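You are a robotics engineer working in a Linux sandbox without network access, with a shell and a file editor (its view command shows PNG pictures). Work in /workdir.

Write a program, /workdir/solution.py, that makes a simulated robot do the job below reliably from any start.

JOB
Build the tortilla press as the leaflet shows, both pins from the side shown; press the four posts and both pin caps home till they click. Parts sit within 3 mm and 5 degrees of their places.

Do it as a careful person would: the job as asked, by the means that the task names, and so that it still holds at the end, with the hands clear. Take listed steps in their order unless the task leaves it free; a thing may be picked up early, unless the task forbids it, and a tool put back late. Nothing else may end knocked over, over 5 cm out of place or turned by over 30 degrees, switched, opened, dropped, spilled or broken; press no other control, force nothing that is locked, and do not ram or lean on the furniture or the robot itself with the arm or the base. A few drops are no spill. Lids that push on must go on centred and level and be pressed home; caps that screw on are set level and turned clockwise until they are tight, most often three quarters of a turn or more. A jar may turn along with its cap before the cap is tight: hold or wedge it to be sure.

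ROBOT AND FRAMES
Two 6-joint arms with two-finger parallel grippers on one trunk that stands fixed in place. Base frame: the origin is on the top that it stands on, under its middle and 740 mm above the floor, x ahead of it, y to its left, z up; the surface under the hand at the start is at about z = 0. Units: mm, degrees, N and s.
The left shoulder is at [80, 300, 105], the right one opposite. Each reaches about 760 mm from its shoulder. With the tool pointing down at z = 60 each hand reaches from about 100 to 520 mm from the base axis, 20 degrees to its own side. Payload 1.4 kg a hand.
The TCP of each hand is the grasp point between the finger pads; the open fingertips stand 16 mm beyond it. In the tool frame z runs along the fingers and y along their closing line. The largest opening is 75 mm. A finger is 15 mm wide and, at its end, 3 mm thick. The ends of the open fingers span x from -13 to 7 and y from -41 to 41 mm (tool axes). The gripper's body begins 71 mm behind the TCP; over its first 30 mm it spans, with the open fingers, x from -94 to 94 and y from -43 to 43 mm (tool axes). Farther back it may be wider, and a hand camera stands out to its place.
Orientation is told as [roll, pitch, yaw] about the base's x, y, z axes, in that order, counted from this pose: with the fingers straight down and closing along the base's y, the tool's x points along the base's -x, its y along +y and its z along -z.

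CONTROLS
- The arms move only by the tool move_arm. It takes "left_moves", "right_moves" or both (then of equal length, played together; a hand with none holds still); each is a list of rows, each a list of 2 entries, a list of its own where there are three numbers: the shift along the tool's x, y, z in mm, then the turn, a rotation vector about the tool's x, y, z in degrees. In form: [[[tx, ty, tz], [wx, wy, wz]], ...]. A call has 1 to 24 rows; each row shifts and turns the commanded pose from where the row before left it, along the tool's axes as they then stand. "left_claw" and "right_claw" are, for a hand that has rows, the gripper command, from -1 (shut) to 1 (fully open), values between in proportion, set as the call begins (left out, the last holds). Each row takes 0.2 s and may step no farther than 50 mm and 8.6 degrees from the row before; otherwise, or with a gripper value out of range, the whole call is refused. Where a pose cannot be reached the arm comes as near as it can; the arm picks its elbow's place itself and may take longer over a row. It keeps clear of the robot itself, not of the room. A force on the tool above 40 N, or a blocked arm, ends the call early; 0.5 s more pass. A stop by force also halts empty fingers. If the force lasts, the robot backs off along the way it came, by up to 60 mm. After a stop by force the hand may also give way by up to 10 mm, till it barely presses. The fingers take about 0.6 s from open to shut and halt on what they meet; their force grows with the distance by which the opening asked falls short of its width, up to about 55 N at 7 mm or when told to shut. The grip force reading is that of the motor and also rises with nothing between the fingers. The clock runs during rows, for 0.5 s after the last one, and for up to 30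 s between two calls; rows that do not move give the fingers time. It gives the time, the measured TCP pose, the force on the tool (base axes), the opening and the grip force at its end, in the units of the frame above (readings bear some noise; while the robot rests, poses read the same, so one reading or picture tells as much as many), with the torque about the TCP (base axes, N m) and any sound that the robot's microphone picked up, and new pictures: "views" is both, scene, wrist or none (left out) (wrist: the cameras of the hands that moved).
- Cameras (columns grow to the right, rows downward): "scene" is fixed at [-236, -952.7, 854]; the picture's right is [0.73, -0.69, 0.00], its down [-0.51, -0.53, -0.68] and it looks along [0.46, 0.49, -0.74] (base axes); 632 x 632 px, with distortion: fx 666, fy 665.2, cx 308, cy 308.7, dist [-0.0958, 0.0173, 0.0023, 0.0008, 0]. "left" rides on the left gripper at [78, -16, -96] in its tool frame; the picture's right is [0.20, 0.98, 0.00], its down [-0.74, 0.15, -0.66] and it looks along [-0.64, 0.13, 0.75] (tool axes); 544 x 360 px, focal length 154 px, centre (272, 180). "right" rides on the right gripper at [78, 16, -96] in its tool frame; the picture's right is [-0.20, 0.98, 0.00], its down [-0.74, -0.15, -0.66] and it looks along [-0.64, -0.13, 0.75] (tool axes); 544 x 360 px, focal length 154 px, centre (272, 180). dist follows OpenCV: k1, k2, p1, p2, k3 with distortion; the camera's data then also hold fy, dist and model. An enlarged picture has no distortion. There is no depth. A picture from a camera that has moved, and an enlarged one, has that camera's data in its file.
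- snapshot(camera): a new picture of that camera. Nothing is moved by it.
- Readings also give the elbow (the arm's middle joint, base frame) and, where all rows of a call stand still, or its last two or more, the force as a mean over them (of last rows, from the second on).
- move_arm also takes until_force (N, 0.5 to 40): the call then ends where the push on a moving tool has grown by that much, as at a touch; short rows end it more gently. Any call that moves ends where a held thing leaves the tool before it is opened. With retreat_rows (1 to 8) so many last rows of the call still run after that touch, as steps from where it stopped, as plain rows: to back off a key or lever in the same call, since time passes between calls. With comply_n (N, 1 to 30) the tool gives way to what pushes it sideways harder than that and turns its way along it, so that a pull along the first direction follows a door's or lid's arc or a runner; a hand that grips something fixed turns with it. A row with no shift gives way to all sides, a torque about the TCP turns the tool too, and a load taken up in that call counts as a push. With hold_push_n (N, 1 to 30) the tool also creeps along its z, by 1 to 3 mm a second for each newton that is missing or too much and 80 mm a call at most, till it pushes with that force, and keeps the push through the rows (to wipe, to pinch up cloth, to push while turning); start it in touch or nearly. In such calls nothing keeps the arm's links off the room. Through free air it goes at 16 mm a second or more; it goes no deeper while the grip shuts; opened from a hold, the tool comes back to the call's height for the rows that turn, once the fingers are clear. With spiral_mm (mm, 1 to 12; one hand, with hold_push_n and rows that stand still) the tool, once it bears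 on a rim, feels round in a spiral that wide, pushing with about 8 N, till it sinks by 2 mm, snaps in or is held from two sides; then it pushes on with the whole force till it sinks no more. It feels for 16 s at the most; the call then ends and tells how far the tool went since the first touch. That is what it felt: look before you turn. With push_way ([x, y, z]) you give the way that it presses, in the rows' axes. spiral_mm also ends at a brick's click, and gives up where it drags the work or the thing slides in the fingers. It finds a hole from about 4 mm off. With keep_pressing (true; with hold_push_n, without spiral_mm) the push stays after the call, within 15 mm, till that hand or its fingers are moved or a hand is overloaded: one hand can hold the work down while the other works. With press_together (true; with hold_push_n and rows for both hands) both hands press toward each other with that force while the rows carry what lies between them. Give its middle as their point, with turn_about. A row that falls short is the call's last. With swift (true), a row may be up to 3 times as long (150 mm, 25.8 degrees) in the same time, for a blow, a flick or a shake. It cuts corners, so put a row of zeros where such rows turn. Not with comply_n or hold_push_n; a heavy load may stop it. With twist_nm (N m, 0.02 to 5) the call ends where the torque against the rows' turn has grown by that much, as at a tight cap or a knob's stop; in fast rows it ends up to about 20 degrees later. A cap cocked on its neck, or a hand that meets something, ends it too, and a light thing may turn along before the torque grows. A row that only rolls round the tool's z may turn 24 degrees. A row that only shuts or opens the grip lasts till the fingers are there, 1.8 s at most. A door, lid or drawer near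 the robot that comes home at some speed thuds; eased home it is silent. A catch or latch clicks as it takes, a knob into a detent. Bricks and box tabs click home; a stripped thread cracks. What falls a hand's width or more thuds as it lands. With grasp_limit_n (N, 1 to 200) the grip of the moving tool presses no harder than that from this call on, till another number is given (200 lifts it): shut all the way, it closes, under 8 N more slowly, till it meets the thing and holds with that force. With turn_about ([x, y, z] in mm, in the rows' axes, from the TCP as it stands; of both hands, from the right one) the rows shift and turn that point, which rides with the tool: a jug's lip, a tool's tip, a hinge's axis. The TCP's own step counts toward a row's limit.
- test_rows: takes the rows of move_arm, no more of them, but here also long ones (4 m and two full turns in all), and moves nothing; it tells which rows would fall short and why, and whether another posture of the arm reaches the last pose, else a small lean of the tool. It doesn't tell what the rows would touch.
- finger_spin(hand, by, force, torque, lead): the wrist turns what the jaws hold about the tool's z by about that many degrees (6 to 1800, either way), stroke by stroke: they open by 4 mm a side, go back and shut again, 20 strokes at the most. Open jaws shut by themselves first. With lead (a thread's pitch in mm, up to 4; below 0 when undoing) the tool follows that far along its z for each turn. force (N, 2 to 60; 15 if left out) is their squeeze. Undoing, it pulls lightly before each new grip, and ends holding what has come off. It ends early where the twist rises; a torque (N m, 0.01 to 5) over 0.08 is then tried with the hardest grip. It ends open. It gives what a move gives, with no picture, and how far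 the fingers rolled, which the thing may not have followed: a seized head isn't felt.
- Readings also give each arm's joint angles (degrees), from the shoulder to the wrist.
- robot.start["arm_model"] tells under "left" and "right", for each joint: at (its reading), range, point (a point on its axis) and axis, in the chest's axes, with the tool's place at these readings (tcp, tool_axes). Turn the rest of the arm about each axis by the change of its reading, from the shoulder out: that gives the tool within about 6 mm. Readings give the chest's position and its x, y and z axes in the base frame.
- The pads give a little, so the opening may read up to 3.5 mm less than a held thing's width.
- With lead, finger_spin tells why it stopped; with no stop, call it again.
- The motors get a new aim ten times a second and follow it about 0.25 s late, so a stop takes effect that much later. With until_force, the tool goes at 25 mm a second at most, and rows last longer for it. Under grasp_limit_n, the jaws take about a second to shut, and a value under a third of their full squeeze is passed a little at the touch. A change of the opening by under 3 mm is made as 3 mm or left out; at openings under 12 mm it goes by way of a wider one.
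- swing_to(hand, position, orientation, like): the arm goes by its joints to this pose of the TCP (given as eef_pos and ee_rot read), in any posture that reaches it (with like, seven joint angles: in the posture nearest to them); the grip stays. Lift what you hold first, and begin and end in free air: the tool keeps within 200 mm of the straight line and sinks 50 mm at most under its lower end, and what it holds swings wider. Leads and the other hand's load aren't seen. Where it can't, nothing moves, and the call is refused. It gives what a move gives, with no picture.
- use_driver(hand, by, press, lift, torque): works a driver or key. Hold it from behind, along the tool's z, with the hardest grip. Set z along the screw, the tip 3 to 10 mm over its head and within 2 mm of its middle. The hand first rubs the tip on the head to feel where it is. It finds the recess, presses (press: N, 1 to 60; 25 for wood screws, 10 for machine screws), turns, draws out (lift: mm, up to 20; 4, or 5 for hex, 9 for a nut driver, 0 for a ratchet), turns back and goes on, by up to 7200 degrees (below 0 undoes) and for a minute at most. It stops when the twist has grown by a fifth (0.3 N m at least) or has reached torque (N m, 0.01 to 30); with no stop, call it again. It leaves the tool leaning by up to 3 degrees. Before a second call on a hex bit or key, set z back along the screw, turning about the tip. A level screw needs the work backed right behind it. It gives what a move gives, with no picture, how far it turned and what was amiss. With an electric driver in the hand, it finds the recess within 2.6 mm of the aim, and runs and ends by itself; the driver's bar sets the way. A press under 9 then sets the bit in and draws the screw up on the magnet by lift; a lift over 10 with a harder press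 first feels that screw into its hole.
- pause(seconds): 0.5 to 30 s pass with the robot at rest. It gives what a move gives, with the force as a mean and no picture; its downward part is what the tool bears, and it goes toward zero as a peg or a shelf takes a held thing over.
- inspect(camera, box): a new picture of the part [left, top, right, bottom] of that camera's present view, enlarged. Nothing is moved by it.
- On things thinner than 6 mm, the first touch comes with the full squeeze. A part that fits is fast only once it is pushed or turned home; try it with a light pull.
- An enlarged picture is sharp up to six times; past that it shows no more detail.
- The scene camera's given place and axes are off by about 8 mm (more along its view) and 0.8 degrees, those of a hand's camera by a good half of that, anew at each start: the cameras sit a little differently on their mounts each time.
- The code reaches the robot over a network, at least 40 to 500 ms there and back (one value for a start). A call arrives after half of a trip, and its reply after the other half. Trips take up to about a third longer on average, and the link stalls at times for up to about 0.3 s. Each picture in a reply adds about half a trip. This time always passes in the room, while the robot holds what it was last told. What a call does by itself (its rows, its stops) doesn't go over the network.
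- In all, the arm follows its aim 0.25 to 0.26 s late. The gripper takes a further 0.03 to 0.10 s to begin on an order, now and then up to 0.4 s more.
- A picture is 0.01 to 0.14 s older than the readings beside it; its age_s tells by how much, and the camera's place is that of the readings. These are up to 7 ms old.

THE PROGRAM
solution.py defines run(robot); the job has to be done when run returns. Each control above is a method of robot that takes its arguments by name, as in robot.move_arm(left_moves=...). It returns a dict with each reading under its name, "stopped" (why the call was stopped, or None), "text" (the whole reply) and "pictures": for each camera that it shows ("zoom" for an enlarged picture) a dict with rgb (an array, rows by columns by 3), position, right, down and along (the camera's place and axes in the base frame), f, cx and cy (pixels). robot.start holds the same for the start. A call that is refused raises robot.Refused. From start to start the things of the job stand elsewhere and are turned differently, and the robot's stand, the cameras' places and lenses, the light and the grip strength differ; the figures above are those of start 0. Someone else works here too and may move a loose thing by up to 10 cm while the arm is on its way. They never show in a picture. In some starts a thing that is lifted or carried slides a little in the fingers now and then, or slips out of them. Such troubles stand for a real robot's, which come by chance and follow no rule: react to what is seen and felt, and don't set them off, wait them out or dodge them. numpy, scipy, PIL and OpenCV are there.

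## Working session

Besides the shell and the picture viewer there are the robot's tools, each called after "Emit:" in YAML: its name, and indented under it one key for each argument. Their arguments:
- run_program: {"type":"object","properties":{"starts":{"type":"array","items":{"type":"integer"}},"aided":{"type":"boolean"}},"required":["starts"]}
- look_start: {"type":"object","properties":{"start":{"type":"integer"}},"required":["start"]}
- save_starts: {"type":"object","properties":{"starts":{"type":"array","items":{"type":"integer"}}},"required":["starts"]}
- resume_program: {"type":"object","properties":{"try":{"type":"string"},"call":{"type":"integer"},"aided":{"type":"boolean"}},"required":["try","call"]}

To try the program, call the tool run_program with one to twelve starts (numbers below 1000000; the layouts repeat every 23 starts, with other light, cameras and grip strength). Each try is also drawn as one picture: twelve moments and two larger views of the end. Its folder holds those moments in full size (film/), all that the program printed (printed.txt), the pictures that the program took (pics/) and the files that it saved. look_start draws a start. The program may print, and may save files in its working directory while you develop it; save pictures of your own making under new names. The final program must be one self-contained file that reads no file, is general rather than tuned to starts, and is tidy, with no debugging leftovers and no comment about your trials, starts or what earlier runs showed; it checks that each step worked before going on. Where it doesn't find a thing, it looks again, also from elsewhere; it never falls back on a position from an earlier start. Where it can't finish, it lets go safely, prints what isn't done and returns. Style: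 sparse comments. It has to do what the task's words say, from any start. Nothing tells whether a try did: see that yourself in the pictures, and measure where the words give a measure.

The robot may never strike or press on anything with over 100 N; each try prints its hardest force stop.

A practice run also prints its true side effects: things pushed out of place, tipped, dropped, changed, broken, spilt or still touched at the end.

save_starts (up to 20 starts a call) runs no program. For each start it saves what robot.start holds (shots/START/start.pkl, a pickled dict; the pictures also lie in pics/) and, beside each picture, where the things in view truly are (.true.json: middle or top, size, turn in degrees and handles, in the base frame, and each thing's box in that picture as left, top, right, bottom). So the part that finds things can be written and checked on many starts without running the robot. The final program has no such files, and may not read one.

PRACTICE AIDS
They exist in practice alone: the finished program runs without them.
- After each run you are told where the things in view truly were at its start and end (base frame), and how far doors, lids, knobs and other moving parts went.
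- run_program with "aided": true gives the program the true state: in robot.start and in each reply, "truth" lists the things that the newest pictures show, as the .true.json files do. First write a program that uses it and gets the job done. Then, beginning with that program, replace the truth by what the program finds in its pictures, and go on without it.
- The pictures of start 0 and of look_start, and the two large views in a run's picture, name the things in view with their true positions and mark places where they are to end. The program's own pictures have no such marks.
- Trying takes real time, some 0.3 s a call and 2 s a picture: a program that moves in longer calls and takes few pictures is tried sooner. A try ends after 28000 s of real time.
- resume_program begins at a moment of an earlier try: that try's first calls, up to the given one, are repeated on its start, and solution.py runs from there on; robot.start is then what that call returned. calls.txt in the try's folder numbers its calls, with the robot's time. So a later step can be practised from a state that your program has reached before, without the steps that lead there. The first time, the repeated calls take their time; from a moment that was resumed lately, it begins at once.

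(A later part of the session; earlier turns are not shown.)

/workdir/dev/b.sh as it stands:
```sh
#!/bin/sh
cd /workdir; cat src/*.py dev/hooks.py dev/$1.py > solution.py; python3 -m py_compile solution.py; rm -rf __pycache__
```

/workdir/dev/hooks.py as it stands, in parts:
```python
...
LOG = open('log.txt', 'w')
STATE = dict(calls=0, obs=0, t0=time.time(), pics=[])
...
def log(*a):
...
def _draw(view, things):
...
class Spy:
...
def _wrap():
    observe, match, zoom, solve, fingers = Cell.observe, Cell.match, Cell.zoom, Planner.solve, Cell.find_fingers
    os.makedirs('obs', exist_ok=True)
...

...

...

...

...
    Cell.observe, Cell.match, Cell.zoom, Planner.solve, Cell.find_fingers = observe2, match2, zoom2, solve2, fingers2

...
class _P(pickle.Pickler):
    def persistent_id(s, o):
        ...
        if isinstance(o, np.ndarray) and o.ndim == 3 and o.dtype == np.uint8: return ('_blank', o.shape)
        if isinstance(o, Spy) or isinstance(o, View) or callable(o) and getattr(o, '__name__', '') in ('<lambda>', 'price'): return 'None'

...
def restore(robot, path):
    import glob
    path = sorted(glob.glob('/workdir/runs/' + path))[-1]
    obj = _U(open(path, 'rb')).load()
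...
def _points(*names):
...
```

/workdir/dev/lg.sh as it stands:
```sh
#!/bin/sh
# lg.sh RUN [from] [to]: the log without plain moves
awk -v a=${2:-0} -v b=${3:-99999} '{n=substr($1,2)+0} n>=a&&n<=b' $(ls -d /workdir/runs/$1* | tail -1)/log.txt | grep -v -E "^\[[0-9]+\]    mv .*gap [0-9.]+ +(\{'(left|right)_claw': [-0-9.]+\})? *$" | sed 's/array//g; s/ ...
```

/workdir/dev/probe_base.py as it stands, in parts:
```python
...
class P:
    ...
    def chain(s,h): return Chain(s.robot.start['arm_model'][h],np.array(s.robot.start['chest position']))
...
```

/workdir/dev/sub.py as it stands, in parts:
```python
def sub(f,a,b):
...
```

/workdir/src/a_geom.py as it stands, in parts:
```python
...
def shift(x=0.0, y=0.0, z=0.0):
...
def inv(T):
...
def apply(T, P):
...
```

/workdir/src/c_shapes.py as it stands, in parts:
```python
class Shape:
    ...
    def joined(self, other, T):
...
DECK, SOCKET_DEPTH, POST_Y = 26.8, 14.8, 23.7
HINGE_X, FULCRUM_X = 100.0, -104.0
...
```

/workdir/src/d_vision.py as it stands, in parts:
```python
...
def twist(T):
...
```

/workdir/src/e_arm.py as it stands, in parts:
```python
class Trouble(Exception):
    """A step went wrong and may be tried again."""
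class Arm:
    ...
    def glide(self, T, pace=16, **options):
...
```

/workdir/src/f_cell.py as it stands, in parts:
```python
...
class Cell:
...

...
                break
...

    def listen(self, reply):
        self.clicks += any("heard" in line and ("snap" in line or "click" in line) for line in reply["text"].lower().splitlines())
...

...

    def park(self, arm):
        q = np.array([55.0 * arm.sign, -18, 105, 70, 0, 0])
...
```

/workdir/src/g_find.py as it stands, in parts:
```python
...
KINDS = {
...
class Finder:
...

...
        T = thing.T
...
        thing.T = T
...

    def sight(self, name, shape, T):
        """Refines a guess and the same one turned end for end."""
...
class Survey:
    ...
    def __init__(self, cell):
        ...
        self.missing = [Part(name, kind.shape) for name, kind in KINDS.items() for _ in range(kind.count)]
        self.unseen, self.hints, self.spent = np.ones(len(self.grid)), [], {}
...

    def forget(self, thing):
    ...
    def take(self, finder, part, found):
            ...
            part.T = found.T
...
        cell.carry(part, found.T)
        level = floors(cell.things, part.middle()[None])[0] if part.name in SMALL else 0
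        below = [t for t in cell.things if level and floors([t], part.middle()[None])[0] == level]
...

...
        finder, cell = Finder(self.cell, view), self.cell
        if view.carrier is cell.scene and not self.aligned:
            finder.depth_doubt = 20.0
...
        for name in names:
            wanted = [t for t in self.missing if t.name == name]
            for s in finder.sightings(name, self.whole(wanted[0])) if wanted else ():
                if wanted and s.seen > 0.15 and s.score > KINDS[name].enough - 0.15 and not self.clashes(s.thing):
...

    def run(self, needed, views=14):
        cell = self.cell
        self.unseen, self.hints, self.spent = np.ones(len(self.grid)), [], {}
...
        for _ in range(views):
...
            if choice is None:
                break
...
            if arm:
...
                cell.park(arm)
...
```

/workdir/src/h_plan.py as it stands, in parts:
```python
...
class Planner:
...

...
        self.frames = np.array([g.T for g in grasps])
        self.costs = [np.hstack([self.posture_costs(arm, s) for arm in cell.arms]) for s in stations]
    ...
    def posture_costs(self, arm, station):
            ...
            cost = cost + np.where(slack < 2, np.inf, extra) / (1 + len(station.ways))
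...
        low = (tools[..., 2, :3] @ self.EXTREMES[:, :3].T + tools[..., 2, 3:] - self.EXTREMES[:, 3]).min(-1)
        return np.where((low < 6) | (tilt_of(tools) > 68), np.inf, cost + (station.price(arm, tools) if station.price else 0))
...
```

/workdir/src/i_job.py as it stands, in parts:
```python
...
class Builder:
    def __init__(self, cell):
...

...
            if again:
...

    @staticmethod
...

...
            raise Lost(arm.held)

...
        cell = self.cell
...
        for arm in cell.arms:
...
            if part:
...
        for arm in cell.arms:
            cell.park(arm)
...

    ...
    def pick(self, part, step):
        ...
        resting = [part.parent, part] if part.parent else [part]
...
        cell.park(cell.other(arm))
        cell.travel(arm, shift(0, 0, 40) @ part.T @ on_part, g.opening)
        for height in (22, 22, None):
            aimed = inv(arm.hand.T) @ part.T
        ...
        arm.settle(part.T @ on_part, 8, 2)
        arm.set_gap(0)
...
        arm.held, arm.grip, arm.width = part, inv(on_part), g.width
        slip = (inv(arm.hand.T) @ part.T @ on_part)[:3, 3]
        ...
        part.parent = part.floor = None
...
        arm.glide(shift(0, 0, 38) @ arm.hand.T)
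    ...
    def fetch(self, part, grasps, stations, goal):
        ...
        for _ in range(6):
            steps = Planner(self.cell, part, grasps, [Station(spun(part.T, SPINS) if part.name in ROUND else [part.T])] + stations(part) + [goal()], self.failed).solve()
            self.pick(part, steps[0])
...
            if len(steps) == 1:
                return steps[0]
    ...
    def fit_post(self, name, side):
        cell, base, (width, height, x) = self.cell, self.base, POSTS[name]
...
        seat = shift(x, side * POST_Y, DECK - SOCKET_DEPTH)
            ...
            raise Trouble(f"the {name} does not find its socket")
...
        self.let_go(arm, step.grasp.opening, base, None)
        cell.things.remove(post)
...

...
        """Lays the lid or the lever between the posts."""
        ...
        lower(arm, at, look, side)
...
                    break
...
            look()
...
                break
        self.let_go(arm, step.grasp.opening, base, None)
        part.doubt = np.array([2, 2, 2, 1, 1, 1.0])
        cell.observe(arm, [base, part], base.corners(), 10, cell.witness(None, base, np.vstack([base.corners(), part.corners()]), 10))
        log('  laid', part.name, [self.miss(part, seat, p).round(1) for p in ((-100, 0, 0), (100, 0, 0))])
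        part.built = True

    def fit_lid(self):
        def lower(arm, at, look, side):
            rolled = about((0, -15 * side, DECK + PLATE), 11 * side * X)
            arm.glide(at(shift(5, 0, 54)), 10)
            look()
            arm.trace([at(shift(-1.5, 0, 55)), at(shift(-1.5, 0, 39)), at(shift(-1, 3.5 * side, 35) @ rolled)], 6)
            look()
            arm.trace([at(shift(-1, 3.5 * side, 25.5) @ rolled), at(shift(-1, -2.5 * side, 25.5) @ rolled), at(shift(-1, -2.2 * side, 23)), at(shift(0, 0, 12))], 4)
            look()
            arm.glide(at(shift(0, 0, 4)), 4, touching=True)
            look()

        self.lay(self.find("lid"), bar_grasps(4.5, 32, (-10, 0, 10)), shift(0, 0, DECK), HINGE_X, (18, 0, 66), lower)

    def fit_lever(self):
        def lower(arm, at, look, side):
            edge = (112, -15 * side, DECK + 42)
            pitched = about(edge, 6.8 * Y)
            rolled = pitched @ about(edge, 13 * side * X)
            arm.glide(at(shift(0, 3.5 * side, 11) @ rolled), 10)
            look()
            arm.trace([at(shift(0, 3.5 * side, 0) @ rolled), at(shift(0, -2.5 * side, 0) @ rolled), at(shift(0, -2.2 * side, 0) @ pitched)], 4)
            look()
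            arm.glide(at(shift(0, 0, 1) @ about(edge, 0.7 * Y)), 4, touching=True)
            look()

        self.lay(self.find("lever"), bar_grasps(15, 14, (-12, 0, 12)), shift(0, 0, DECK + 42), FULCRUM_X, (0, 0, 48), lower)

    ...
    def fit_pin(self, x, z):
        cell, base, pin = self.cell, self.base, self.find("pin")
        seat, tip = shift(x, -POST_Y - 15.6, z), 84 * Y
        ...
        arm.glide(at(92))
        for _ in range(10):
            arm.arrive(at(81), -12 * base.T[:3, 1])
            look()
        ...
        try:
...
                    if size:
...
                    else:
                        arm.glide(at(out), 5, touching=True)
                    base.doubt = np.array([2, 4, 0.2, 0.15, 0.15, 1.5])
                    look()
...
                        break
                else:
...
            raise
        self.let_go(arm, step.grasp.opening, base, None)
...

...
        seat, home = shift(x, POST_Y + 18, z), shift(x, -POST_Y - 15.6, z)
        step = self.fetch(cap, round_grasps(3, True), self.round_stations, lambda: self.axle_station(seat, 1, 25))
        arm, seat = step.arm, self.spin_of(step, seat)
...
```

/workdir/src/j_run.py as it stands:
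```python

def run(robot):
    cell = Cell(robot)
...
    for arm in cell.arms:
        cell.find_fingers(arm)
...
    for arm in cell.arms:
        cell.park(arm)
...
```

```bash
cd /workdir; cp -r src /tmp/src_bak1; cat > /tmp/e.py <<'E'
exec(open('/workdir/dev/sub.py').read())
g='src/g_find.py'
sub(g,'''        self.unseen, self.hints, self.spent, self.aligned = None, [], {}, False

    def forget(self, thing):
        if thing in self.cell.things:
            self.cell.things.remove(thing)
            self.missing.append(thing)
            for other in [t for t in self.cell.things if t.parent is thing and not t.built]:
                self.forget(other)
''','''        self.unseen, self.hints, self.spent, self.riders, self.aligned = np.ones(len(self.grid)), [], {}, [], False

    def forget(self, thing):
        if thing in self.cell.things:
            self.cell.things.remove(thing)
            (self.riders if thing.built else self.missing).append(thing)
            for other in [t for t in self.cell.things if t.parent is thing]:
                self.forget(other)

    def whole(self, part):
        """A missing part's shape with all that is built onto it."""
        shape = part.shape
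        for rider in self.riders:
            shape = shape.joined(rider.shape, inv(part.T) @ rider.T) if rider.parent is part else shape
        return shape
''')
sub(g,'''        cell.carry(part, found.T)
''','''        cell.things += [t for t in self.riders if t.parent is part]
        self.riders = [t for t in self.riders if t.parent is not part]
        cell.carry(part, found.T)
''')
sub(g,'finder.sightings(name, wanted[0].shape)','finder.sightings(name, self.whole(wanted[0]))')
sub(g,'''            finder.depth_doubt = 20.0
''','''            finder.depth_doubt = 20.0
        for thing in [t for t in cell.things if doubting and not t.built]:
            if thing in cell.things and finder.denies(thing):
                log('  gone', thing.name, thing.middle().round())
                self.forget(thing)
        view.screens = cell.screens(next((arm for arm in cell.arms if arm.hand is view.carrier), None))
''')
sub(g,'def examine(self, view, names=KINDS):','def examine(self, view, names=KINDS, doubting=False):')
sub(g,'''    def sight(self, name, shape, T):''','''    def denies(self, thing):
        """Whether the place of a known thing is in plain sight and the thing is not there."""
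        T = thing.T
        score, seen, _ = self.refine(thing, 3)
        thing.T = T
        return seen > 0.7 and score < KINDS[thing.name].enough - 0.3

    def sight(self, name, shape, T):''')
s=open('/workdir/'+g).read()
s=s[:s.index('    def run(self, needed')]+'''    def run(self, needed, views=14):
        cell = self.cell
        self.unseen, self.hints, self.spent = np.ones(len(self.grid)), [], {}
        self.examine(cell.mosaic(None, table_grid(60), 1.5), doubting=True)
        for _ in range(views):
            fresh = [arm for arm in cell.arms if arm not in self.trained and cell.named("base")][:1]
            choice = (cell.named("base")[0].middle(), 330, -Z) if fresh else self.next_target(needed)
            if choice is None:
                break
            self.trained += fresh
            arm = cell.overlook(*choice, fresh)
            log('survey', [t.name for t in self.missing], choice[0].round(), arm and arm.side)
            if arm:
                self.look_from(arm, choice[0])
                cell.park(arm)
            self.unseen[np.linalg.norm(self.grid - choice[0], axis=1) < 90] *= 0.3
'''
s=s.replace('''        self.unseen, self.hints, self.spent, self.riders, self.aligned = np.ones(len(self.grid)), [], {}, [], False
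''','''        self.unseen, self.hints, self.spent = np.ones(len(self.grid)), [], {}
        self.riders, self.trained, self.aligned = [], [], False
''')
open('/workdir/'+g,'w').write(s)

sub('src/h_plan.py','''    def __init__(self, cell, part, grasps, stations):
        self.cell, self.part, self.grasps, self.stations = cell, part, grasps, stations
''','''    def __init__(self, cell, part, grasps, stations, failed=()):
        self.cell, self.part, self.grasps, self.stations, self.failed = cell, part, grasps, stations, failed
''')
sub('src/h_plan.py','''        low = (tools''','''        for T in [T for culprit, T in self.failed if culprit is arm]:
            near = np.linalg.norm(tools[..., :3, 3] - T[:3, 3], axis=-1) < 30
            cost = cost + 2.5 * (near & ((tools[..., :3, :3] * T[:3, :3]).sum((-1, -2)) > 2.96))
        low = (tools''')

j='src/i_job.py'
sub(j,'''    def __init__(self, cell):
        self.cell = cell
        self.base = cell.named("base")[0]

    def loose(self, name):
        return [t for t in self.cell.named(name) if not t.built]

    def check_grip(self, arm, width):
        if not width - 5 < arm.gap < width + 3:
            raise Lost(arm.held)

    def pick(self, part, step):
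''','''    def __init__(self, cell):
        self.cell, self.survey = cell, Survey(cell)
        self.base = next(t for t in self.survey.missing if t.name == "base")
        self.failed, self.aimed, self.taken, self.pins = [], None, None, {}

    def find(self, name):
        """The nearest loose part of that name; it is looked for if none is known."""
        for again in (True, False):
            parts = [t for t in self.cell.named(name) if not t.built]
            if parts and self.base in self.cell.things:
                return min(parts, key=lambda t: np.linalg.norm(t.middle() - self.base.middle()))
            if again:
                self.survey.run(("base", name))
        raise Trouble(f"the {'base' if parts else name} cannot be found")

    @staticmethod
    def holds(arm):
        return arm.width - 5 < arm.gap < arm.width + 3

    def check_grip(self, arm):
        if not self.holds(arm):
            raise Lost(arm.held)

    def recover(self, trouble):
        """Empties the hands, takes them out of the way, and gives up what is no longer certain."""
        cell = self.cell
        self.failed += [self.aimed] * bool(self.aimed)
        self.aimed = None
        for arm in cell.arms:
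            arm.aim, part = arm.read, arm.held
            if part and arm.gap > 5:
                self.put_back(arm)
            arm.held = None
            if part:
                self.survey.forget(part)
            cell.rise(arm)
        for arm in cell.arms:
            cell.park(arm)
        if isinstance(trouble, Lost):
            self.survey.forget(self.base if trouble.thing.built else trouble.thing)

    def put_back(self, arm):
        tool, opening = self.taken
        self.cell.rise(arm)
        self.cell.park(self.cell.other(arm))
        self.cell.travel(arm, shift(0, 0, 40) @ tool)
        arm.glide(shift(0, 0, 10) @ tool)
        arm.glide(tool, 4, touching=True)
        self.let_go(arm, opening, None, None)

    def pick(self, part, step):
''')
s=open('/workdir/'+j).read()
s=s.replace('self.check_grip(arm, arm.width)','self.check_grip(arm)').replace('self.check_grip(arm, g.width)','self.check_grip(arm)')
open('/workdir/'+j,'w').write(s)
sub(j,'''        cell.park(cell.other(arm))
        cell.travel(arm, shift(0, 0, 40) @ part.T @ on_part, g.opening)
''','''        self.aimed = arm, part.T @ on_part
        cell.park(cell.other(arm))
        cell.travel(arm, shift(0, 0, 40) @ part.T @ on_part, g.opening)
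''')
sub(j,'''        arm.set_gap(0)
''','''        arm.set_gap(0)
        self.taken = arm.hand.T, g.opening
''')
sub(j,'''[goal()]).solve()
            self.pick(part, steps[0])
''','''[goal()], self.failed).solve()
            self.pick(part, steps[0])
            self.aimed = steps[0].arm, steps[0].target[1] @ steps[0].grasp.T
''')
sub(j,'''post = min(self.loose(name), key=lambda t: np.linalg.norm(t.middle() - base.middle()))''','post = self.find(name)')
sub(j,'''        clicks = cell.clicks
        for z in (-8, -13, -18, -23, -28):
            if arm.glide(above(z), 4, touching=True)["stopped"] or cell.clicks > clicks or arm.force[2] > 32:
                break
        arm.glide(above(0), 5, touching=True)
''','''        if not cell.press({arm: (above(0), apply(base.T @ seat, 0 * Z), -Z)}):
            raise Trouble(f"the {name} does not click")
''')
sub(j,'''        arm.glide(at(shift(0, 0, -1.5)), 3, touching=True)
''','''        slide, hole = 0.0, (hole_x, 0, 0)
        for _ in range(4):
            for _ in range(4):
                arm.glide(at(shift(slide, 0, -0.5)), 3, touching=True)
                if abs(self.miss(part, seat, hole)[0]) < 0.8:
                    break
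                slide = np.clip(slide - self.miss(part, seat, hole)[0], -5, 5)
            look()
            if abs(self.miss(part, seat, hole)[0]) < 1.3:
                break
''')
sub(j,'def lay(self, part, grasps, seat, hover, lower):','def lay(self, part, grasps, seat, hole_x, hover, lower):')
sub(j,'''self.lay(self.cell.named("lid")[0], bar_grasps(4.5, 32, (-10, 0, 10)), shift(0, 0, DECK), (18''','''self.lay(self.find("lid"), bar_grasps(4.5, 32, (-10, 0, 10)), shift(0, 0, DECK), HINGE_X, (18''')
sub(j,'''self.lay(self.cell.named("lever")[0], bar_grasps(15, 14, (-12, 0, 12)), shift(0, 0, DECK + 42), (0''','''self.lay(self.find("lever"), bar_grasps(15, 14, (-12, 0, 12)), shift(0, 0, DECK + 42), FULCRUM_X, (0''')
sub(j,'''            arm.glide(at(shift(0, 0, 4)), 4, touching=True)
            look()
''','''            arm.glide(at(shift(0, 0, 4)), 4, touching=True)
            look()
''')
sub(j,'self.loose("pin")[0]','self.find("pin")')
sub(j,'''        for out in (66, 50, 33, 16):
            arm.glide(at(out), 5, touching=True)
            base.doubt = np.array([2, 4, 0.2, 0.15, 0.15, 1.5])
            look()
        self.let_go(arm, step.grasp.opening, base, None)
        pin.built = True
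        return pin

    def fit_cap(self, pin, x, z):
        cell, base, cap = self.cell, self.base, self.loose("cap")[0]
''','''        try:
            for out in (68, 51, 37, 21, 16):
                for size in (0, 1.5, 2.5, 3.5):
                    if size:
                        arm.glide(at(2 - self.miss(pin, seat)[1]), 5, touching=True)
                        arm.wiggle(arm.hand.T, (at(out) - arm.hand.T)[:3, 3], size * base.T[:3, ::2].T[:2], 18)
                    else:
                        arm.glide(at(out), 5, touching=True)
                    base.doubt = np.array([2, 4, 0.2, 0.15, 0.15, 1.5])
                    look()
                    if -self.miss(pin, seat)[1] < out + 4.5:
                        break
                else:
                    raise Trouble("the pin does not go through")
        except Trouble:
            arm.glide(at(92), 8, touching=True)
            raise
        self.let_go(arm, step.grasp.opening, base, None)
        pin.built, self.pins[x] = True, pin

    def fit_cap(self, x, z):
        cell, base, cap, pin = self.cell, self.base, self.find("cap"), self.pins[x]
''')
s=open('/workdir/'+j).read()
s=s[:s.index('''        for _ in range(10):
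            arm.arrive(at(16)''')]+'''        try:
            for _ in range(4):
                for _ in range(10):
                    arm.arrive(at(16), 12 * base.T[:3, 1])
                    look()
                    if np.hypot(*self.miss(cap, seat, -9 * Y)[::2]) < 1.6:
                        break
                arm.glide(at(5), 3, touching=True)
                way = base.T[:3, 1]
                if cell.press({arm: (at(0), apply(base.T @ seat, 0 * Y), -way), backer: (backing_at(0), apply(base.T @ home, (0, -8, -2.5)), way)}):
                    break
                base.doubt = np.array([3, 4, 0.2, 0.15, 0.15, 1.5])
                arm.glide(at(20), 5, touching=True)
            else:
                raise Trouble("the cap does not click")
        except Trouble:
            arm.glide(at(28), 8, touching=True)
            backer.glide(backing_at(12), 8, touching=True)
            raise
        self.let_go(arm, step.grasp.opening, base, None)
        cap.built = True
        backer.trace([backing_at(10), backing_at(14, 35)], 12)

    def steps(self):
        """The leaflet's steps in their order."""
        out = [(f"the {label} {name}", self.fit_post, (name, side)) for name in POSTS for label, side in (("left", 1), ("right", -1))]
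        for name, lay, x, z in (("lid", self.fit_lid, HINGE_X, 57), ("lever", self.fit_lever, FULCRUM_X, 81)):
            out += [(f"the {name}", lay, ()), (f"the {name}'s pin", self.fit_pin, (x, z)), (f"the {name}'s cap", self.fit_cap, (x, z))]
        return out

    def attempt(self, action, arguments):
        self.failed = []
        for _ in range(7):
            try:
                action(*arguments)
                self.aimed = None
                return True
            except (Trouble, self.cell.robot.Refused) as trouble:
                print(f"Trying again: {trouble}.")
                self.recover(trouble)
        return False
'''
open('/workdir/'+j,'w').write(s)

f='src/f_cell.py'
sub(f,'''    def listen(self, reply):''','''    def press(self, pushes):
        """Pushes harder and harder, then lets off; true if something clicked."""
        clicks = self.clicks
        for force in range(2, 51, 4):
            reply = self.push(pushes, force)
            log('  press', force, *[(twist(inv(T) @ arm.hand.T).round(1), arm.force) for arm, (T, _, _) in pushes.items()])
            if reply["stopped"] or self.clicks > clicks:
                break
        self.push(pushes, 0)
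        return self.clicks > clicks

    def listen(self, reply):''')
sub(f,'''    def park(self, arm):''','''    def rise(self, arm):
        if arm.hand.T[2, 3] < 150:
            arm.send(arm.steps([arm.chain.tool(self.raised(arm, arm.q, 60, 0))], 12))

    def park(self, arm):''')
open('/workdir/src/j_run.py','w').write('''

def run(robot):
    cell = Cell(robot)
    builder = Builder(cell)
    steps = builder.steps()
    for arm in cell.arms:
        cell.find_fingers(arm)
    builder.survey.run(PARTS)
    while steps and builder.attempt(*steps[0][1:]):
        steps.pop(0)
    for arm in cell.arms:
        cell.park(arm)
    print("Not fitted: " + ", ".join(step[0] for step in steps) + "." if steps else "The press is built.")
''')
E
python3 /tmp/e.py
cat > /tmp/e2.py <<'E'
exec(open('/workdir/dev/sub.py').read())
sub('dev/hooks.py','''    Cell.observe, Cell.match,''','''    examine, recover = Survey.examine, Builder.recover

    def examine2(self, view, *a, **k):
        t = time.time(); before = list(self.cell.things)
        with open(f"obs/v{STATE['calls']:04d}.pkl", 'wb') as f: _P(f).dump((self, view.carrier, view.mount, dict(f=view.f, cx=view.centre[0] + .5, cy=view.centre[1] + .5)))
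        cv2.imwrite(f"obs/v{STATE['calls']:04d}.png", view.rgb[:, :, ::-1])
        examine(self, view, *a, **k)
        log('examined', view.rgb.shape[:2], f'{time.time() - t:.0f}s', [(t.name, *t.middle().round()[:2].astype(int).tolist()) for t in self.cell.things if t not in before])
        cv2.imwrite(f"obs/o{STATE['calls']:04d}_s.jpg", _draw(view, self.cell.things)[:, :, ::-1], [1, 88])

    def recover2(self, trouble):
        log('TROUBLE', trouble, [f'{fr.name}:{fr.lineno}' for fr in traceback.extract_tb(trouble.__traceback__)])
        recover(self, trouble)

    Survey.examine, Builder.recover = examine2, recover2
    Cell.observe, Cell.match,''')
sub('dev/hooks.py',"if isinstance(o, Spy) or","if isinstance(o, Spy) or isinstance(o, View) or")
E
python3 /tmp/e2.py
cat > dev/full.py <<'E'
_run = run
def run(robot):
    _wrap(); _points('fit_post', 'fit_lid', 'fit_lever', 'fit_pin', 'fit_cap')
    try: _run(Spy(robot))
    except Exception: traceback.print_exc(file=sys.stdout); traceback.print_exc(file=LOG)
    log('END', f"{time.time() - STATE['t0']:.0f}s")
E
sh dev/b.sh full
```

```text
(no output)
```

Emit:
run_program:
  starts: [36]

```text
start 36: the program ran to its end; ended at 1342 s after 680 calls; force stops 0; side effects: none; picture: runs/023_start36/film.png
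truly, at the start (base frame, mm): press base middle [340.0, 70.0, 14.0], turned -90.0 degrees; press lid middle [290.0, 314.0, 21.0], turned -2.0 degrees; press lever middle [425.0, 349.0, 25.0], turned 2.0 degrees; hinge pin middle [186.0, -273.0, 22.0], turned 5.0 degrees; hinge pin middle [240.0, -268.0, 22.0], turned 5.0 degrees; short post middle [155.0, 196.0, 8.0], turned -51.0 degrees; short post middle [126.0, -93.0, 8.0], turned 45.0 degrees; tall post middle [469.0, -247.0, 8.0], turned -49.0 degrees; tall post middle [139.0, 40.0, 8.0], turned -137.0 degrees; pin cap middle [290.0, -225.0, 17.0], turned -175.0 degrees; pin cap middle [295.0, -285.0, 17.0], turned -175.0 degrees; pin board middle [240.0, -265.0, 11.0], turned -85.0 degrees; cactus jelly jar middle [320.0, 495.0, 41.0], turned -90.0 degrees; post rack middle [255.0, -95.0, 10.0], turned -90.0 degrees; cactus jelly jar middle [210.0, 495.0, 41.0], turned -90.0 degrees; tortilla press leaflet middle [595.0, 33.0, 133.0], turned -89.0 degrees
truly, at the end (base frame, mm): press base middle [340.0, 70.0, 14.0], turned -90.0 degrees; press lid middle [352.0, 68.0, 48.0], turned -89.0 degrees; press lever middle [425.0, 349.0, 25.0], turned 2.0 degrees; hinge pin middle [186.0, -273.0, 22.0], turned 5.0 degrees; hinge pin middle [240.0, -268.0, 22.0], turned 5.0 degrees; short post middle [440.0, 94.0, 42.0], turned 90.0 degrees; short post middle [439.0, 46.0, 42.0], turned -90.0 degrees; tall post middle [235.0, 47.0, 54.0], turned -90.0 degrees; tall post middle [236.0, 94.0, 54.0], turned 90.0 degrees; pin cap middle [290.0, -225.0, 17.0], turned -175.0 degrees; pin cap middle [295.0, -285.0, 17.0], turned -175.0 degrees; cactus jelly jar middle [210.0, 495.0, 41.0], turned -90.0 degrees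; cactus jelly jar middle [320.0, 495.0, 41.0], turned -90.0 degrees; gift crate middle [347.0, 665.0, 20.0], turned -90.0 degrees; pin board middle [240.0, -265.0, 11.0], turned -85.0 degrees; post rack middle [255.0, -95.0, 10.0], turned -90.0 degrees
solution.py:442: RuntimeWarning: invalid value encountered in divide
  return np.where(self.inside(uv), 1 / (1 + (gap / tolerance) ** 2), 0.25) @ W / W.sum()
Trying again: the left hand cannot reach its aim.
Trying again: the lid is not seen where it was expected.
Trying again: the lid cannot be found.
Trying again: the lid cannot be found.
Trying again: the base cannot be found.
Trying again: the base cannot be found.
Trying again: the lid cannot be found.
Not fitted: the lid, the lid's pin, the lid's cap, the lever, the lever's pin, the lever's cap.
```

```bash
cd /workdir; sh dev/lg.sh 023 0 999 210 | grep -v "sight " | head -190
```

```text
[3] fingers left True [ 1.15 -2.18 3.76 -0.14 -0.42 -0.06]
[6] fingers right True [-0.68 -0.95 -2.9 -0.64 -0.09 0.23]
[15] examined (1750, 1812) 20s [('base', 347, 71), ('lid', 298, 314), ('lever', 435, 350), ('tall post', 146, 43), ('tall post', 474, -246), ('jar', 328, 493), ('short post', 133, -90), ('short post', 163, 199)
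[16] survey ['board', 'rack', 'crate', 'leaflet', 'jar', 'pin', 'pin', 'cap', 'cap'] [347. 71. 13.] left
[17] obs l ['0.98 base'] base: [ -7.1 -10.9 8.5 -2.4 0.4 0.7]
[19] examined (524, 544) 2s []
[20] examined (360, 544) 1s []
[22] survey ['board', 'rack', 'crate', 'leaflet', 'jar', 'pin', 'pin', 'cap', 'cap'] [346. 72. 13.] right
[23] obs r ['0.98 base'] base: [-4.7 10.1 13.3 3.1 0.8 -2.9]
[25] examined (508, 544) 3s [('rack', 261, -93)]
[26] examined (360, 544) 1s []
[28] survey ['board', 'crate', 'leaflet', 'jar', 'pin', 'pin', 'cap', 'cap'] [ 146. -468. 17.] right
[29] obs r ['0.97 rack'] rack: [ -3.4 -10.6 -6.3 -0.9 0.6 0. ]
[30] examined (360, 544) 5s [('board', 245, -264), ('pin', 190, -274), ('pin', 245, -269), ('cap', 294, -227), ('cap', 300, -286)]
[31] examined (360, 544) 1s []
[33] survey ['crate', 'leaflet', 'jar'] [ 401. -464. 20.] right
[34] obs r ['0.96 rack'] rack: [ 0.6 -2.9 -3.3 -0.5 0.2 -0.4]
[36] examined (546, 544) 2s []
[37] examined (360, 544) 0s []
[39] survey ['crate', 'leaflet', 'jar'] [359. 665. 19.] left
[40] obs l ['0.88 lid'] lid: [10. 6.1 -7.8 -0.4 -2.1 0.6]
[42] examined (499, 544) 2s [('crate', 350, 666)]
[43] examined (360, 544) 0s []
[45] survey ['leaflet', 'jar'] [213. 494. 40.] left
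[46] obs l ['0.93 crate'] crate: [-3. 3.5 -4.5 0.4 1.5 0. ]
[48] examined (468, 544) 1s []
[49] examined (360, 544) 1s []
[51] survey ['leaflet', 'jar'] [ 520. -200. 0.] right
[52] obs r ['0.92 rack'] rack: [2. 1.4 0. 0.2 0. 0.1]
[54] examined (539, 544) 1s []
[55] examined (360, 544) 1s []
[57] survey ['leaflet', 'jar'] [ 120. -220. 0.] left
[58] obs l ['0.84 lid'] lid: [ 0.4 13.6 -3.2 1.4 0.2 0.7]
[60] examined (544, 544) 1s []
[61] examined (360, 544) 1s []
[63] survey ['leaflet', 'jar'] [420. 360. 0.] left
[64] obs l ['0.96 lid'] lid: [-0.8 2.3 -1.1 0.1 0.3 -0.3]
[66] examined (550, 544) 1s []
[67] examined (360, 544) 1s []
[68] checkpoint fit_post
[68] plan short post 25.7 1.0s | l w60/71 tilt 0>0 to [346. 23. 47.] | r w24/37 tilt 38>-53 to [317. 62. 81.] | l w24/37 tilt 7>7 to [446. 97. 70.]
[70] obs l ['0.93 short post'] short post: [ 2.7 1.8 -1.9 0.5 0.5 -0.5]
[77] obs l ['0.90 short post'] base: [-1.1 -0.8 1.3 -0.1 0.6 0.6] short post: [-0.3 -0.1 0.2 0.1 -0. -1. ]
[79] obs l ['0.90 short post'] base: [ 0. -1.2 -0.5 -0. 0.1 -0.2] short post: [ 0.1 0.1 0. 0. -0.1 -0. ]
[82] plan short post 17.9 0.0s | r w24/37 tilt 37>-52 to [312. 65. 81.] | l w24/37 tilt 7>7 to [447. 96. 70.]
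[86] obs r ['0.93 short post'] base: [-4.3 0.9 0.2 0.2 0.5 -0.4] short post: [-2. 0.2 -3.4 0.4 -0.1 -0.3]
[92] obs r ['0.83 short post'] base: [-0.6 5.2 3.1 0.7 0.4 0.3] short post: [ 0.4 -0.2 -1.6 -0.3 -0.5 -0.4]
[94] obs r ['0.88 short post'] base: [ 0.2 -0.4 0.1 0.1 0.1 -0.1] short post: [ 0. -0. -0.1 0.5 -0. -0.2]
[97] plan short post 8.7 0.0s | l w24/37 tilt 8>7 to [447. 95. 70.]
[101] obs l ['0.90 short post'] base: [-0.8 0. 1.4 -0.2 0.3 0.5] short post: [ 0.3 2.1 1.5 0.5 -0.2 1.4]
[108] obs l ['0.91 base'] base: [ 0.4 1.7 -1.5 0.2 0. 0.3] short post: [-0.5 0.9 -1.7 0.1 0.5 -0.1]
[110] obs l ['0.90 short post'] base: [-0.7 -1.6 0.3 -0.1 -0. -0.2] short post: [-0. -0.1 -0. -0.1 0. 0.1]
[112] obs l ['0.90 short post'] base: [-0.3 0. -0. 0. -0. 0. ] short post: [ 0.4 -0.2 0.3 -0. -0.5 -0.1]
[114] press 2 (([-0.5, 0.1, 0.4, 0.2, -0.2, -0.4]), ([0.3, 0.1, 1. ]))
[115] press 6 (([-1. , 0.2, 1.2, 0.1, -0.6, -0.3]), ([-2.4, 1.7, 3.1]))
[116] press 10 (([-1.9, 0.2, 1.5, 0. , -0.8, -0.3]), ([ 2.2, -0.6, 5.5]))
[117] mv l 3 t 232.5 [440.1, 96.0, 71.2] F [2.3, -2.1, 11.3] gap 23.3 ['heard: snap']
[117] press 14 (([-3.6, -0. , 3.1, -0.3, -1. , -0.5]), ([ 2.3, -2.1, 11.3]))
[120] checkpoint fit_post
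[120] plan short post 21.7 0.1s | r w24/37 tilt -37>53 to [375. 5. 63.] | l w16/29 tilt -15>-15 to [443. 46. 70.]
[123] obs r ['0.92 short post'] short post: [-2.1 3.8 -1.2 0.3 -0.3 -0.3]
[125] obs r ['0.95 short post'] short post: [-1.5 0.2 1.3 -0. 1. -0.6]
[131] obs r ['0.93 short post'] base: [-1. 1.9 -0.9 0.1 0.1 -0.3] short post: [ 0.1 0.7 0.5 -0.1 0.1 -0.1]
[133] obs r ['0.94 short post'] base: [-0.7 1.1 1.1 0.1 -0.2 0.2] short post: [-0. 0.1 0. 0. -0. 0. ]
[136] plan short post 10.9 0.0s | l w16/29 tilt -15>-15 to [443. 47. 70.]
[139] obs l ['0.93 short post'] base: [ 1.6 -0.6 0.1 -0.1 -0.2 0.6] short post: [-2.5 1.5 0.3 -0.1 0.1 1.6]
[145] obs l ['0.86 short post'] base: [ 0.3 -0.7 -0.3 -0.1 0.1 0.2] short post: [-0.9 -0.4 -0.6 -0.3 -0.2 0.2]
[148] obs l ['0.79 short post'] base: [-0.6 -1. -0.1 0.1 -0.1 -0.2] short post: [-0.2 -0. 0. -0.1 0.1 -0.3]
[150] obs l ['0.82 short post'] base: [ 0.2 -0.6 0.1 -0.1 -0.1 0.1] short post: [-0.2 -0.1 -0.2 -0.1 0. -0. ]
[152] press 2 (([ 0.4, -0.3, 0.1, 0. , -0.3, -0. ]), ([ 4.3, -1.7, 4.3]))
[153] press 6 (([ 0.9, 0.4, 0.7, 0.1, -0.5, -0.2]), ([ 3.7, -2. , 8.2]))
[154] press 10 (([ 0.5, 1.1, 1.7, -0.1, -0.3, -0.2]), ([ 3. , -1.8, 13.1]))
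[155] press 14 (([ 0.9, 1.1, 2.1, -0.1, -0.5, -0.2]), ([ 1.8, -1.6, 14.7]))
[156] mv l 2 t 298.9 [435.6, 47.0, 68.3] F [-0.9, -0.3, 14.3] gap 15.4 ['heard: snap']
[156] press 18 (([ 1.1, 1.5, 3.6, -0.4, -0.1, -0.1]), ([-0.9, -0.3, 14.3]))
[159] checkpoint fit_post
[159] plan tall post 17.3 0.1s | l w32/45 tilt -30>60 to [311. 119. 105.] | l w32/45 tilt -8>-8 to [242. 96. 94.]
[161] obs l ['0.96 tall post'] tall post: [-1.2 1. -6.8 0.8 0.5 0.1]
[163] obs l ['0.95 tall post'] tall post: [ 0.3 -0.1 -0.5 -0. 0. 0.1]
[169] obs l ['0.87 base'] base: [-1.1 1.2 0.1 -0.4 0.3 0.2] tall post: [ 0.5 0.9 1. 0.1 -0.6 0.1]
[171] obs l ['0.87 base'] base: [-0. -0.5 0.5 -0.1 0. -0.1] tall post: [ 0. 0.1 -0.1 0.1 -0.1 0. ]
[174] plan tall post 8.0 0.0s | l w32/45 tilt -8>-8 to [241. 97. 94.]
[177] obs l ['0.88 base'] base: [ 2.8 1.7 -0.6 0.2 -0.3 0.2] tall post: [ 0.3 -3.5 -0.6 -0.2 -0.1 0.2]
[184] obs l ['0.93 tall post'] base: [-1.2 -1. 0.7 -0.4 0.3 -0. ] tall post: [ 0.1 -0.4 -1.2 0.8 0.1 -0.1]
[187] obs l ['0.95 tall post'] base: [-0.1 0. 0.1 -0.1 0. 0.1] tall post: [ 0. 0.1 0.2 -0. -0.1 0.2]
[189] press 2 (([-0.6, -0.7, 0.2, -0.1, -0.2, 0. ]), ([0.3, 0.4, 0.7]))
[190] press 6 (([-0.3, -0.5, 0.4, -0.1, -0.1, 0. ]), ([-0.5, 1.4, 4.1]))
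[191] press 10 (([ 0.4, -0.4, 0.7, -0.2, -0.2, -0. ]), ([ 2.1, -2.3, 9.6]))
[192] press 14 (([ 0.4, -0.1, 1. , -0.1, -0.1, -0.1]), ([-1.4, 1.1, 10.2]))
[193] press 18 (([ 0.2, -0.2, 1.8, -0.1, -0. , -0. ]), ([ 1.6, -1.6, 18.6]))
[194] mv l 1 t 362.1 [231.9, 95.8, 93.6] F [-0.1, -1.9, 18.7] gap 31.2 ['heard: snap']
[194] press 22 (([ 0.3, 0.2, 2.5, 0. , -0. , -0.1]), ([-0.1, -1.9, 18.7]))
[197] checkpoint fit_post
[197] plan tall post 17.2 0.1s | r w32/45 tilt 30>-60 to [325. 116. 104.] | l w32/45 tilt -8>-8 to [242. 50. 94.]
[201] obs r ['0.94 tall post'] tall post: [-0.2 -0.9 0.6 0.1 0.3 -0.2]
[207] obs r ['0.85 tall post'] base: [-1.8 2.9 2.2 0.5 0. -0.4] tall post: [-1. 0.3 -0.6 0.2 0.7 0. ]
[209] obs r ['0.88 tall post'] base: [0.6 0. 0.1 0.2 0.1 0.2] tall post: [ 0.1 -0.5 -0.1 -0. -0.1 0. ]
[212] plan tall post 7.8 0.0s | l w32/45 tilt -7>-7 to [242. 51. 94.]
[215] obs l ['0.92 tall post'] base: [ 0.2 -0.7 -0.4 -0.1 0.2 0.5] tall post: [ 1.4 0.1 -0.3 -0. -0.2 0.7]
[221] obs l ['0.93 base'] base: [ 0.3 0.7 1.9 -0. -0.1 0.3] tall post: [-0.9 1. -0.4 0.1 0.7 -0.6]
[223] obs l ['0.92 base'] base: [-1.1 -1.1 0.2 -0.1 0.1 -0.2] tall post: [ 1. -2.8 -0.1 -2.3 -0.8 0.3]
[226] obs l ['0.91 base'] base: [-0.5 0.2 0.2 -0.1 0. 0.1] tall post: [-0.4 0.8 -0.1 0.5 0.3 0. ]
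[228] obs l ['0.90 base'] base: [ 0.1 -0.1 -0.1 -0. 0. -0. ] tall post: [ 0.1 0. 0. -0. -0. -0. ]
[230] press 2 (([-0.3, -0.8, -0.7, -0.1, 0.2, -0.3]), ([ 0.2, -0.6, 1.4]))
[231] press 6 (([ 0.3, -0.4, 1. , -0.2, 0.2, -0.4]), ([ 2.2, -1.7, 6. ]))
[232] press 10 (([ 0.1, -0.7, 1.4, -0. , 0.4, -0.3]), ([ 1.9, -2.5, 10. ]))
[233] press 14 (([ 1.1, 0. , 1.5, -0.1, 0.5, -0.5]), ([ 1.2, -3.5, 12.6]))
[234] press 18 (([ 0.6, -0.4, 1.9, 0.1, 0.7, -0.4]), ([-0.5, 0.9, 12.6]))
[235] mv l 2 t 437.5 [232.5, 49.8, 92.2] F [0.5, -1.0, 14.6] gap 31.5 ['heard: snap']
[235] press 22 (([ 0.9, 0.7, 2.9, -0.1, 0.5, -0.5]), ([ 0.5, -1. , 14.6]))
[238] checkpoint fit_lid
[238] plan lid 7.2 0.0s | l w30/46 tilt -10>-10 to [348. 70. 68.]
[241] obs l ['0.93 lid'] lid: [ 4.2 1.1 -2.3 0.2 -1.1 -0.3]
[243] obs l ['0.85 lid'] lid: [-0.3 0.1 -0.3 -0.1 -0.2 -0.2]
[250] obs l ['0.65 base', '0.59 base', '0.53 base'] base: [ 0.1 0.2 -0. 0. -0. 0. ] lid: [ 1.7 0.2 0. -0.1 0.2 -0.2]
[250] lay lid [([23. , 1.7, 61.8]), ([23. , 3.1, 60.4])] [ 5.5 -4.9 -1.6]
[253] obs l ['0.90 lid'] base: [-1.3 -1.3 0.4 -0.1 -0. -0.2] lid: [ 0. 0. -0.1 -0. 0. 0. ]
[253] lay lid [([ 6.6, 2.8, 53.5]), ([ 6.6, 3.2, 52.9])] [ 4. -2.4 -2.9]
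[256] obs l ['0.91 lid'] base: [ 0.8 0.5 0. -0.3 0.1 0.1] lid: [ 0.2 -0.1 -0.1 -0. -0.1 -0.1]
[256] lay lid [([-0. , -4.5, 35.2]), ([-0.1, -4. , 38.7])] [ 3.5 -3. -3.5]
[259] obs l ['0.85 lid'] base: [-1. -0.8 -0.6 0. 0.1 -0.2] lid: [ 2.6 -0. -0.7 -0.1 -6.1 0.3]
[259] lay lid [([2.1, 5.8, 4.8]), ([ 0.9, 6.1, 26.8])] [-1.9 1.4 2.4]
[262] obs l ['0.85 base'] base: [-0.2 -0.1 -0.3 -0.1 0. -0. ] lid: [ 5.3 -0.1 -0.9 -0.1 -7.9 -0.2]
[262] lay lid [([ 3.5, 6.6, -2.2]), ([ 1.5, 6. , 25.9])] [-5. 3.7 8.2]
[268] obs l ['0.84 base'] base: [-0.1 0.6 -0.8 0.2 -0. 0.1] lid: [ 5.7 -0. -0.6 -0.1 -9.6 0. ]
[268] lay lid [([ 3.6, 6.2, -3.7]), ([ 1.3, 5.2, 26.4])] [-4.4 5.3 13.1]
[274] obs l ['0.86 base'] base: [-0.5 -0.1 -1. 0. -0. -0.1] lid: [ 5.7 0.1 -0.7 0.1 -10. 0. ]
[274] lay lid [([ 3.4, 6. , -2.6]), ([ 1.2, 5. , 27.1])] [-3.6 3.3 10.2]
[275] TROUBLE the left hand cannot reach its aim ['attempt:2028', 'g:2230', 'fit_lid:1872', 'lay:1854', 'let_go:1724', 'glide:741', 'lines:731', 'steps:735', 'aim_for:721']
[277] checkpoint fit_lid
[277] plan lid 9.6 0.1s | r w30/46 tilt -29>-20 to [345. 71. 67.]
[279] obs r ['0.38 lid', '0.39 lid', '0.42 lid'] base: [-0. -0. 0. -0. 0. 0.] lid: [-0. 0. 0. -0. -0. -0.]
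[279] TROUBLE the lid is not seen where it was expected ['attempt:2028', 'g:2230', 'fit_lid:1872', 'lay:1828', 'fetch:1772', 'pick:1695', 'observe2:2116', 'observe:962']
[281] checkpoint fit_lid
[290] gone base [344. 71. 48.]
[290] examined (1742, 1812) 7s [('leaflet', 581, 30), ('jar', 218, 493)]
[291] survey ['lid', 'base'] [280. -20. 0.] left
[292] obs l ['0.96 rack'] rack: [ 2.8 3.2 -1. 0.3 0.1 0.3]
[294] examined (551, 546) 3s []
[296] survey ['lid', 'base'] [345. 70. 49.] right
[297] obs r ['0.97 rack'] rack: [ 0.9 0.3 -0.3 -0.1 -0.1 0.1]
[299] examined (536, 544) 3s [('lid', 358, 68)]
[301] survey ['base'] [560. 100. 0.] left
[302] obs l ['0.64 lid', '0.63 lid', '0.63 lid'] lid: [-8.5 -3.2 12.4 -1.6 -1.8 1. ]
[304] examined (507, 544) 1s []
[306] survey ['base'] [ 420. -320. 0.] right
[307] obs r ['0.97 board'] board: [-3.6 -0.4 -0.6 -0.4 0.7 -0.2]
[309] examined (539, 544) 1s []
[311] survey ['base'] [ 200. -740. 0.] right
[312] obs r ['0.94 board'] board: [-8.4 -3.9 -5.4 -0.3 0.7 -0.4]
[314] examined (554, 544) 2s []
[316] survey ['base'] [160. 840. 0.] left
[317] obs l ['0.94 crate'] crate: [ 1.4 3.5 -2. 0.2 0.2 -0.8]
[319] examined (484, 544) 1s []
[321] survey ['base'] [560. -60. 0.] right
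[322] obs r ['0.54 lid', '0.58 lid', '0.57 lid'] lid: [-4.9 7. 7.9 1.1 -0.1 -1.9]
[324] examined (536, 544) 1s []
[326] survey ['base'] [ 480. -580. 0.] right
[327] obs r ['0.94 board'] board: [-3.8 -2.7 -4.3 -1. 1.1 0.2]
[329] examined (552, 544) 2s []
[331] survey ['base'] [580. 220. 0.] left
[332] obs l ['0.88 lid'] lid: [ 8.7 -1.1 -0.3 -0. -0.7 0.4]
[334] examined (483, 544) 0s []
[336] survey ['base'] [120. 460. 0.] left
[337] obs l ['0.40 lid', '0.41 lid', '0.42 lid'] lid: [ 0. -0. 0. -0. -0. 0.]
[339] examined (440, 544) 2s []
[341] survey ['base', 'lid'] [ 100. -220. 0.] left
[342] obs l ['0.96 rack'] rack: [1.1 1.7 0.1 0.1 0. 0.3]
[344] examined (553, 544) 1s []
[346] survey ['base', 'lid'] [ 60. 100. 0.] right
[347] obs r ['0.96 rack'] rack: [-0.4 1.4 -1.6 0. 0.3 -0.1]
[349] examined (543, 544) 2s []
[351] survey ['base', 'lid'] [320. 840. 0.] left
[352] obs l ['0.98 crate'] crate: [-1.7 0.6 -2.7 0.1 0.9 -0.2]
[354] examined (492, 544) 2s []
[356] survey ['base', 'lid'] [ 80. 300. 0.] right
[357] obs r ['0.96 rack'] rack: [-2. 1.3 -0.7 0.5 0.5 -0.1]
[359] examined (566, 544) 1s []
[360] TROUBLE the lid cannot be found ['attempt:2028', 'g:2230', 'fit_lid:1872', 'find:1648']
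[360] checkpoint fit_lid
[369] examined (1742, 1812) 6s []
[370] survey ['base', 'lid'] [280. -20. 0.] left
[371] obs l ['0.97 rack'] rack: [-0.3 1.5 -1.2 0.1 0.2 0.3]
[373] examined (554, 544) 3s []
[375] survey ['base', 'lid'] [346. 71. 48.] right
[376] obs r ['0.97 rack'] rack: [-0.5 -1.5 -0.6 -0.2 0.1 -0.1]
[378] examined (542, 545) 3s []
[380] survey ['base', 'lid'] [346. 70. 48.] right
[381] obs r ['0.96 rack'] rack: [-0.7 -0.4 -0.2 -0. 0.1 0. ]
[383] examined (539, 544) 3s []
```

View /workdir/runs/023_start36/film.png

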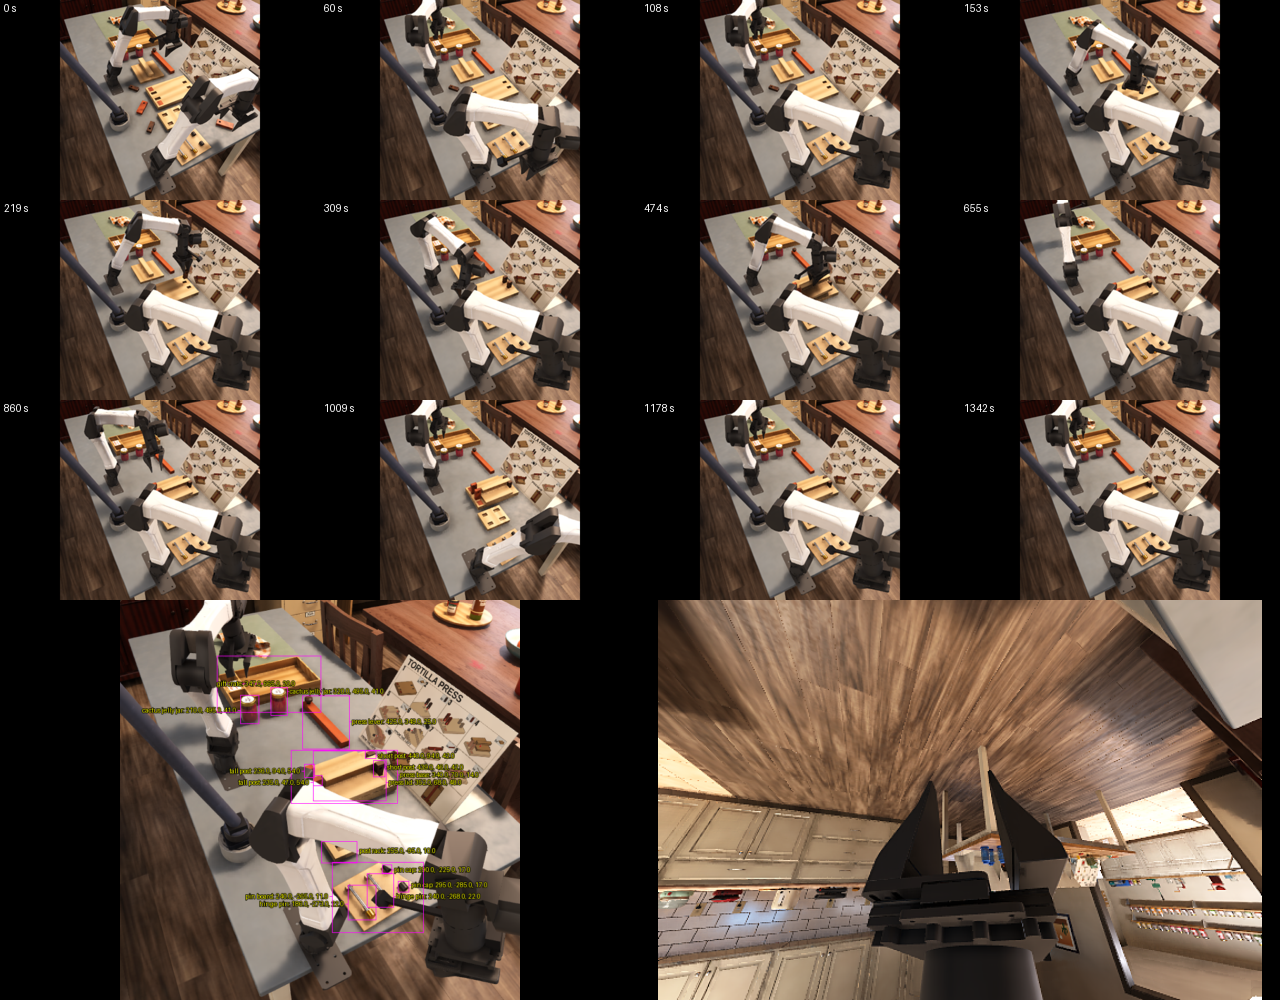

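```bash
cd /workdir/runs/023_start36; tail -2 log.txt; ls -l --time-style=+%H:%M:%S obs/*.jpg cp_* | awk '{print $6,$7}' | sort | awk 'NR%6==1' | head -40; ls pics | wc -l; head -5 calls.txt; du -sh . ; cd /workdir; python3 dev/ov.py 023 240 280 4
```

```text
[680] TROUBLE the lid cannot be found ['attempt:2028', 'g:2230', 'fit_lid:1872', 'find:1648']
[680] END 2616s
22:19:07 obs/o0015_s.jpg
22:20:36 obs/o0026_s.jpg
22:21:40 obs/o0037_s.jpg
22:22:33 obs/o0049_s.jpg
22:23:23 obs/o0061_s.jpg
22:24:54 obs/o0077_0.jpg
22:27:54 obs/o0108_0.jpg
22:29:37 obs/o0131_0.jpg
22:31:20 cp_0159_fit_post.pkl
22:32:44 obs/o0184_0.jpg
22:34:39 obs/o0215_0.jpg
22:36:07 obs/o0241_0.jpg
22:37:40 obs/o0262_0.jpg
22:39:06 obs/o0290_s.jpg
22:40:04 obs/o0304_s.jpg
22:41:00 obs/o0319_s.jpg
22:41:51 obs/o0334_s.jpg
22:42:48 obs/o0349_s.jpg
22:43:59 obs/o0369_s.jpg
22:45:05 obs/o0383_s.jpg
22:45:58 obs/o0398_s.jpg
22:46:53 obs/o0414_s.jpg
22:47:38 obs/o0430_s.jpg
22:48:40 obs/o0450_s.jpg
22:49:33 obs/o0464_s.jpg
22:50:26 obs/o0479_s.jpg
22:51:23 obs/o0496_s.jpg
22:52:08 obs/o0511_s.jpg
22:53:04 obs/o0531_s.jpg
22:53:56 obs/o0545_s.jpg
22:54:49 obs/o0560_s.jpg
22:55:37 obs/o0575_s.jpg
22:56:23 obs/o0590_s.jpg
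22:57:23 obs/o0610_s.jpg
22:58:17 obs/o0624_s.jpg
22:59:14 obs/o0639_s.jpg
23:00:09 obs/o0654_s.jpg
23:01:05 obs/o0669_s.jpg
712
1 0.1 s inspect
2 1.6 s move_arm
3 1.8 s inspect
4 2.7 s inspect
5 4.3 s move_arm
250M	.
/workdir/runs/023_start36 10
```

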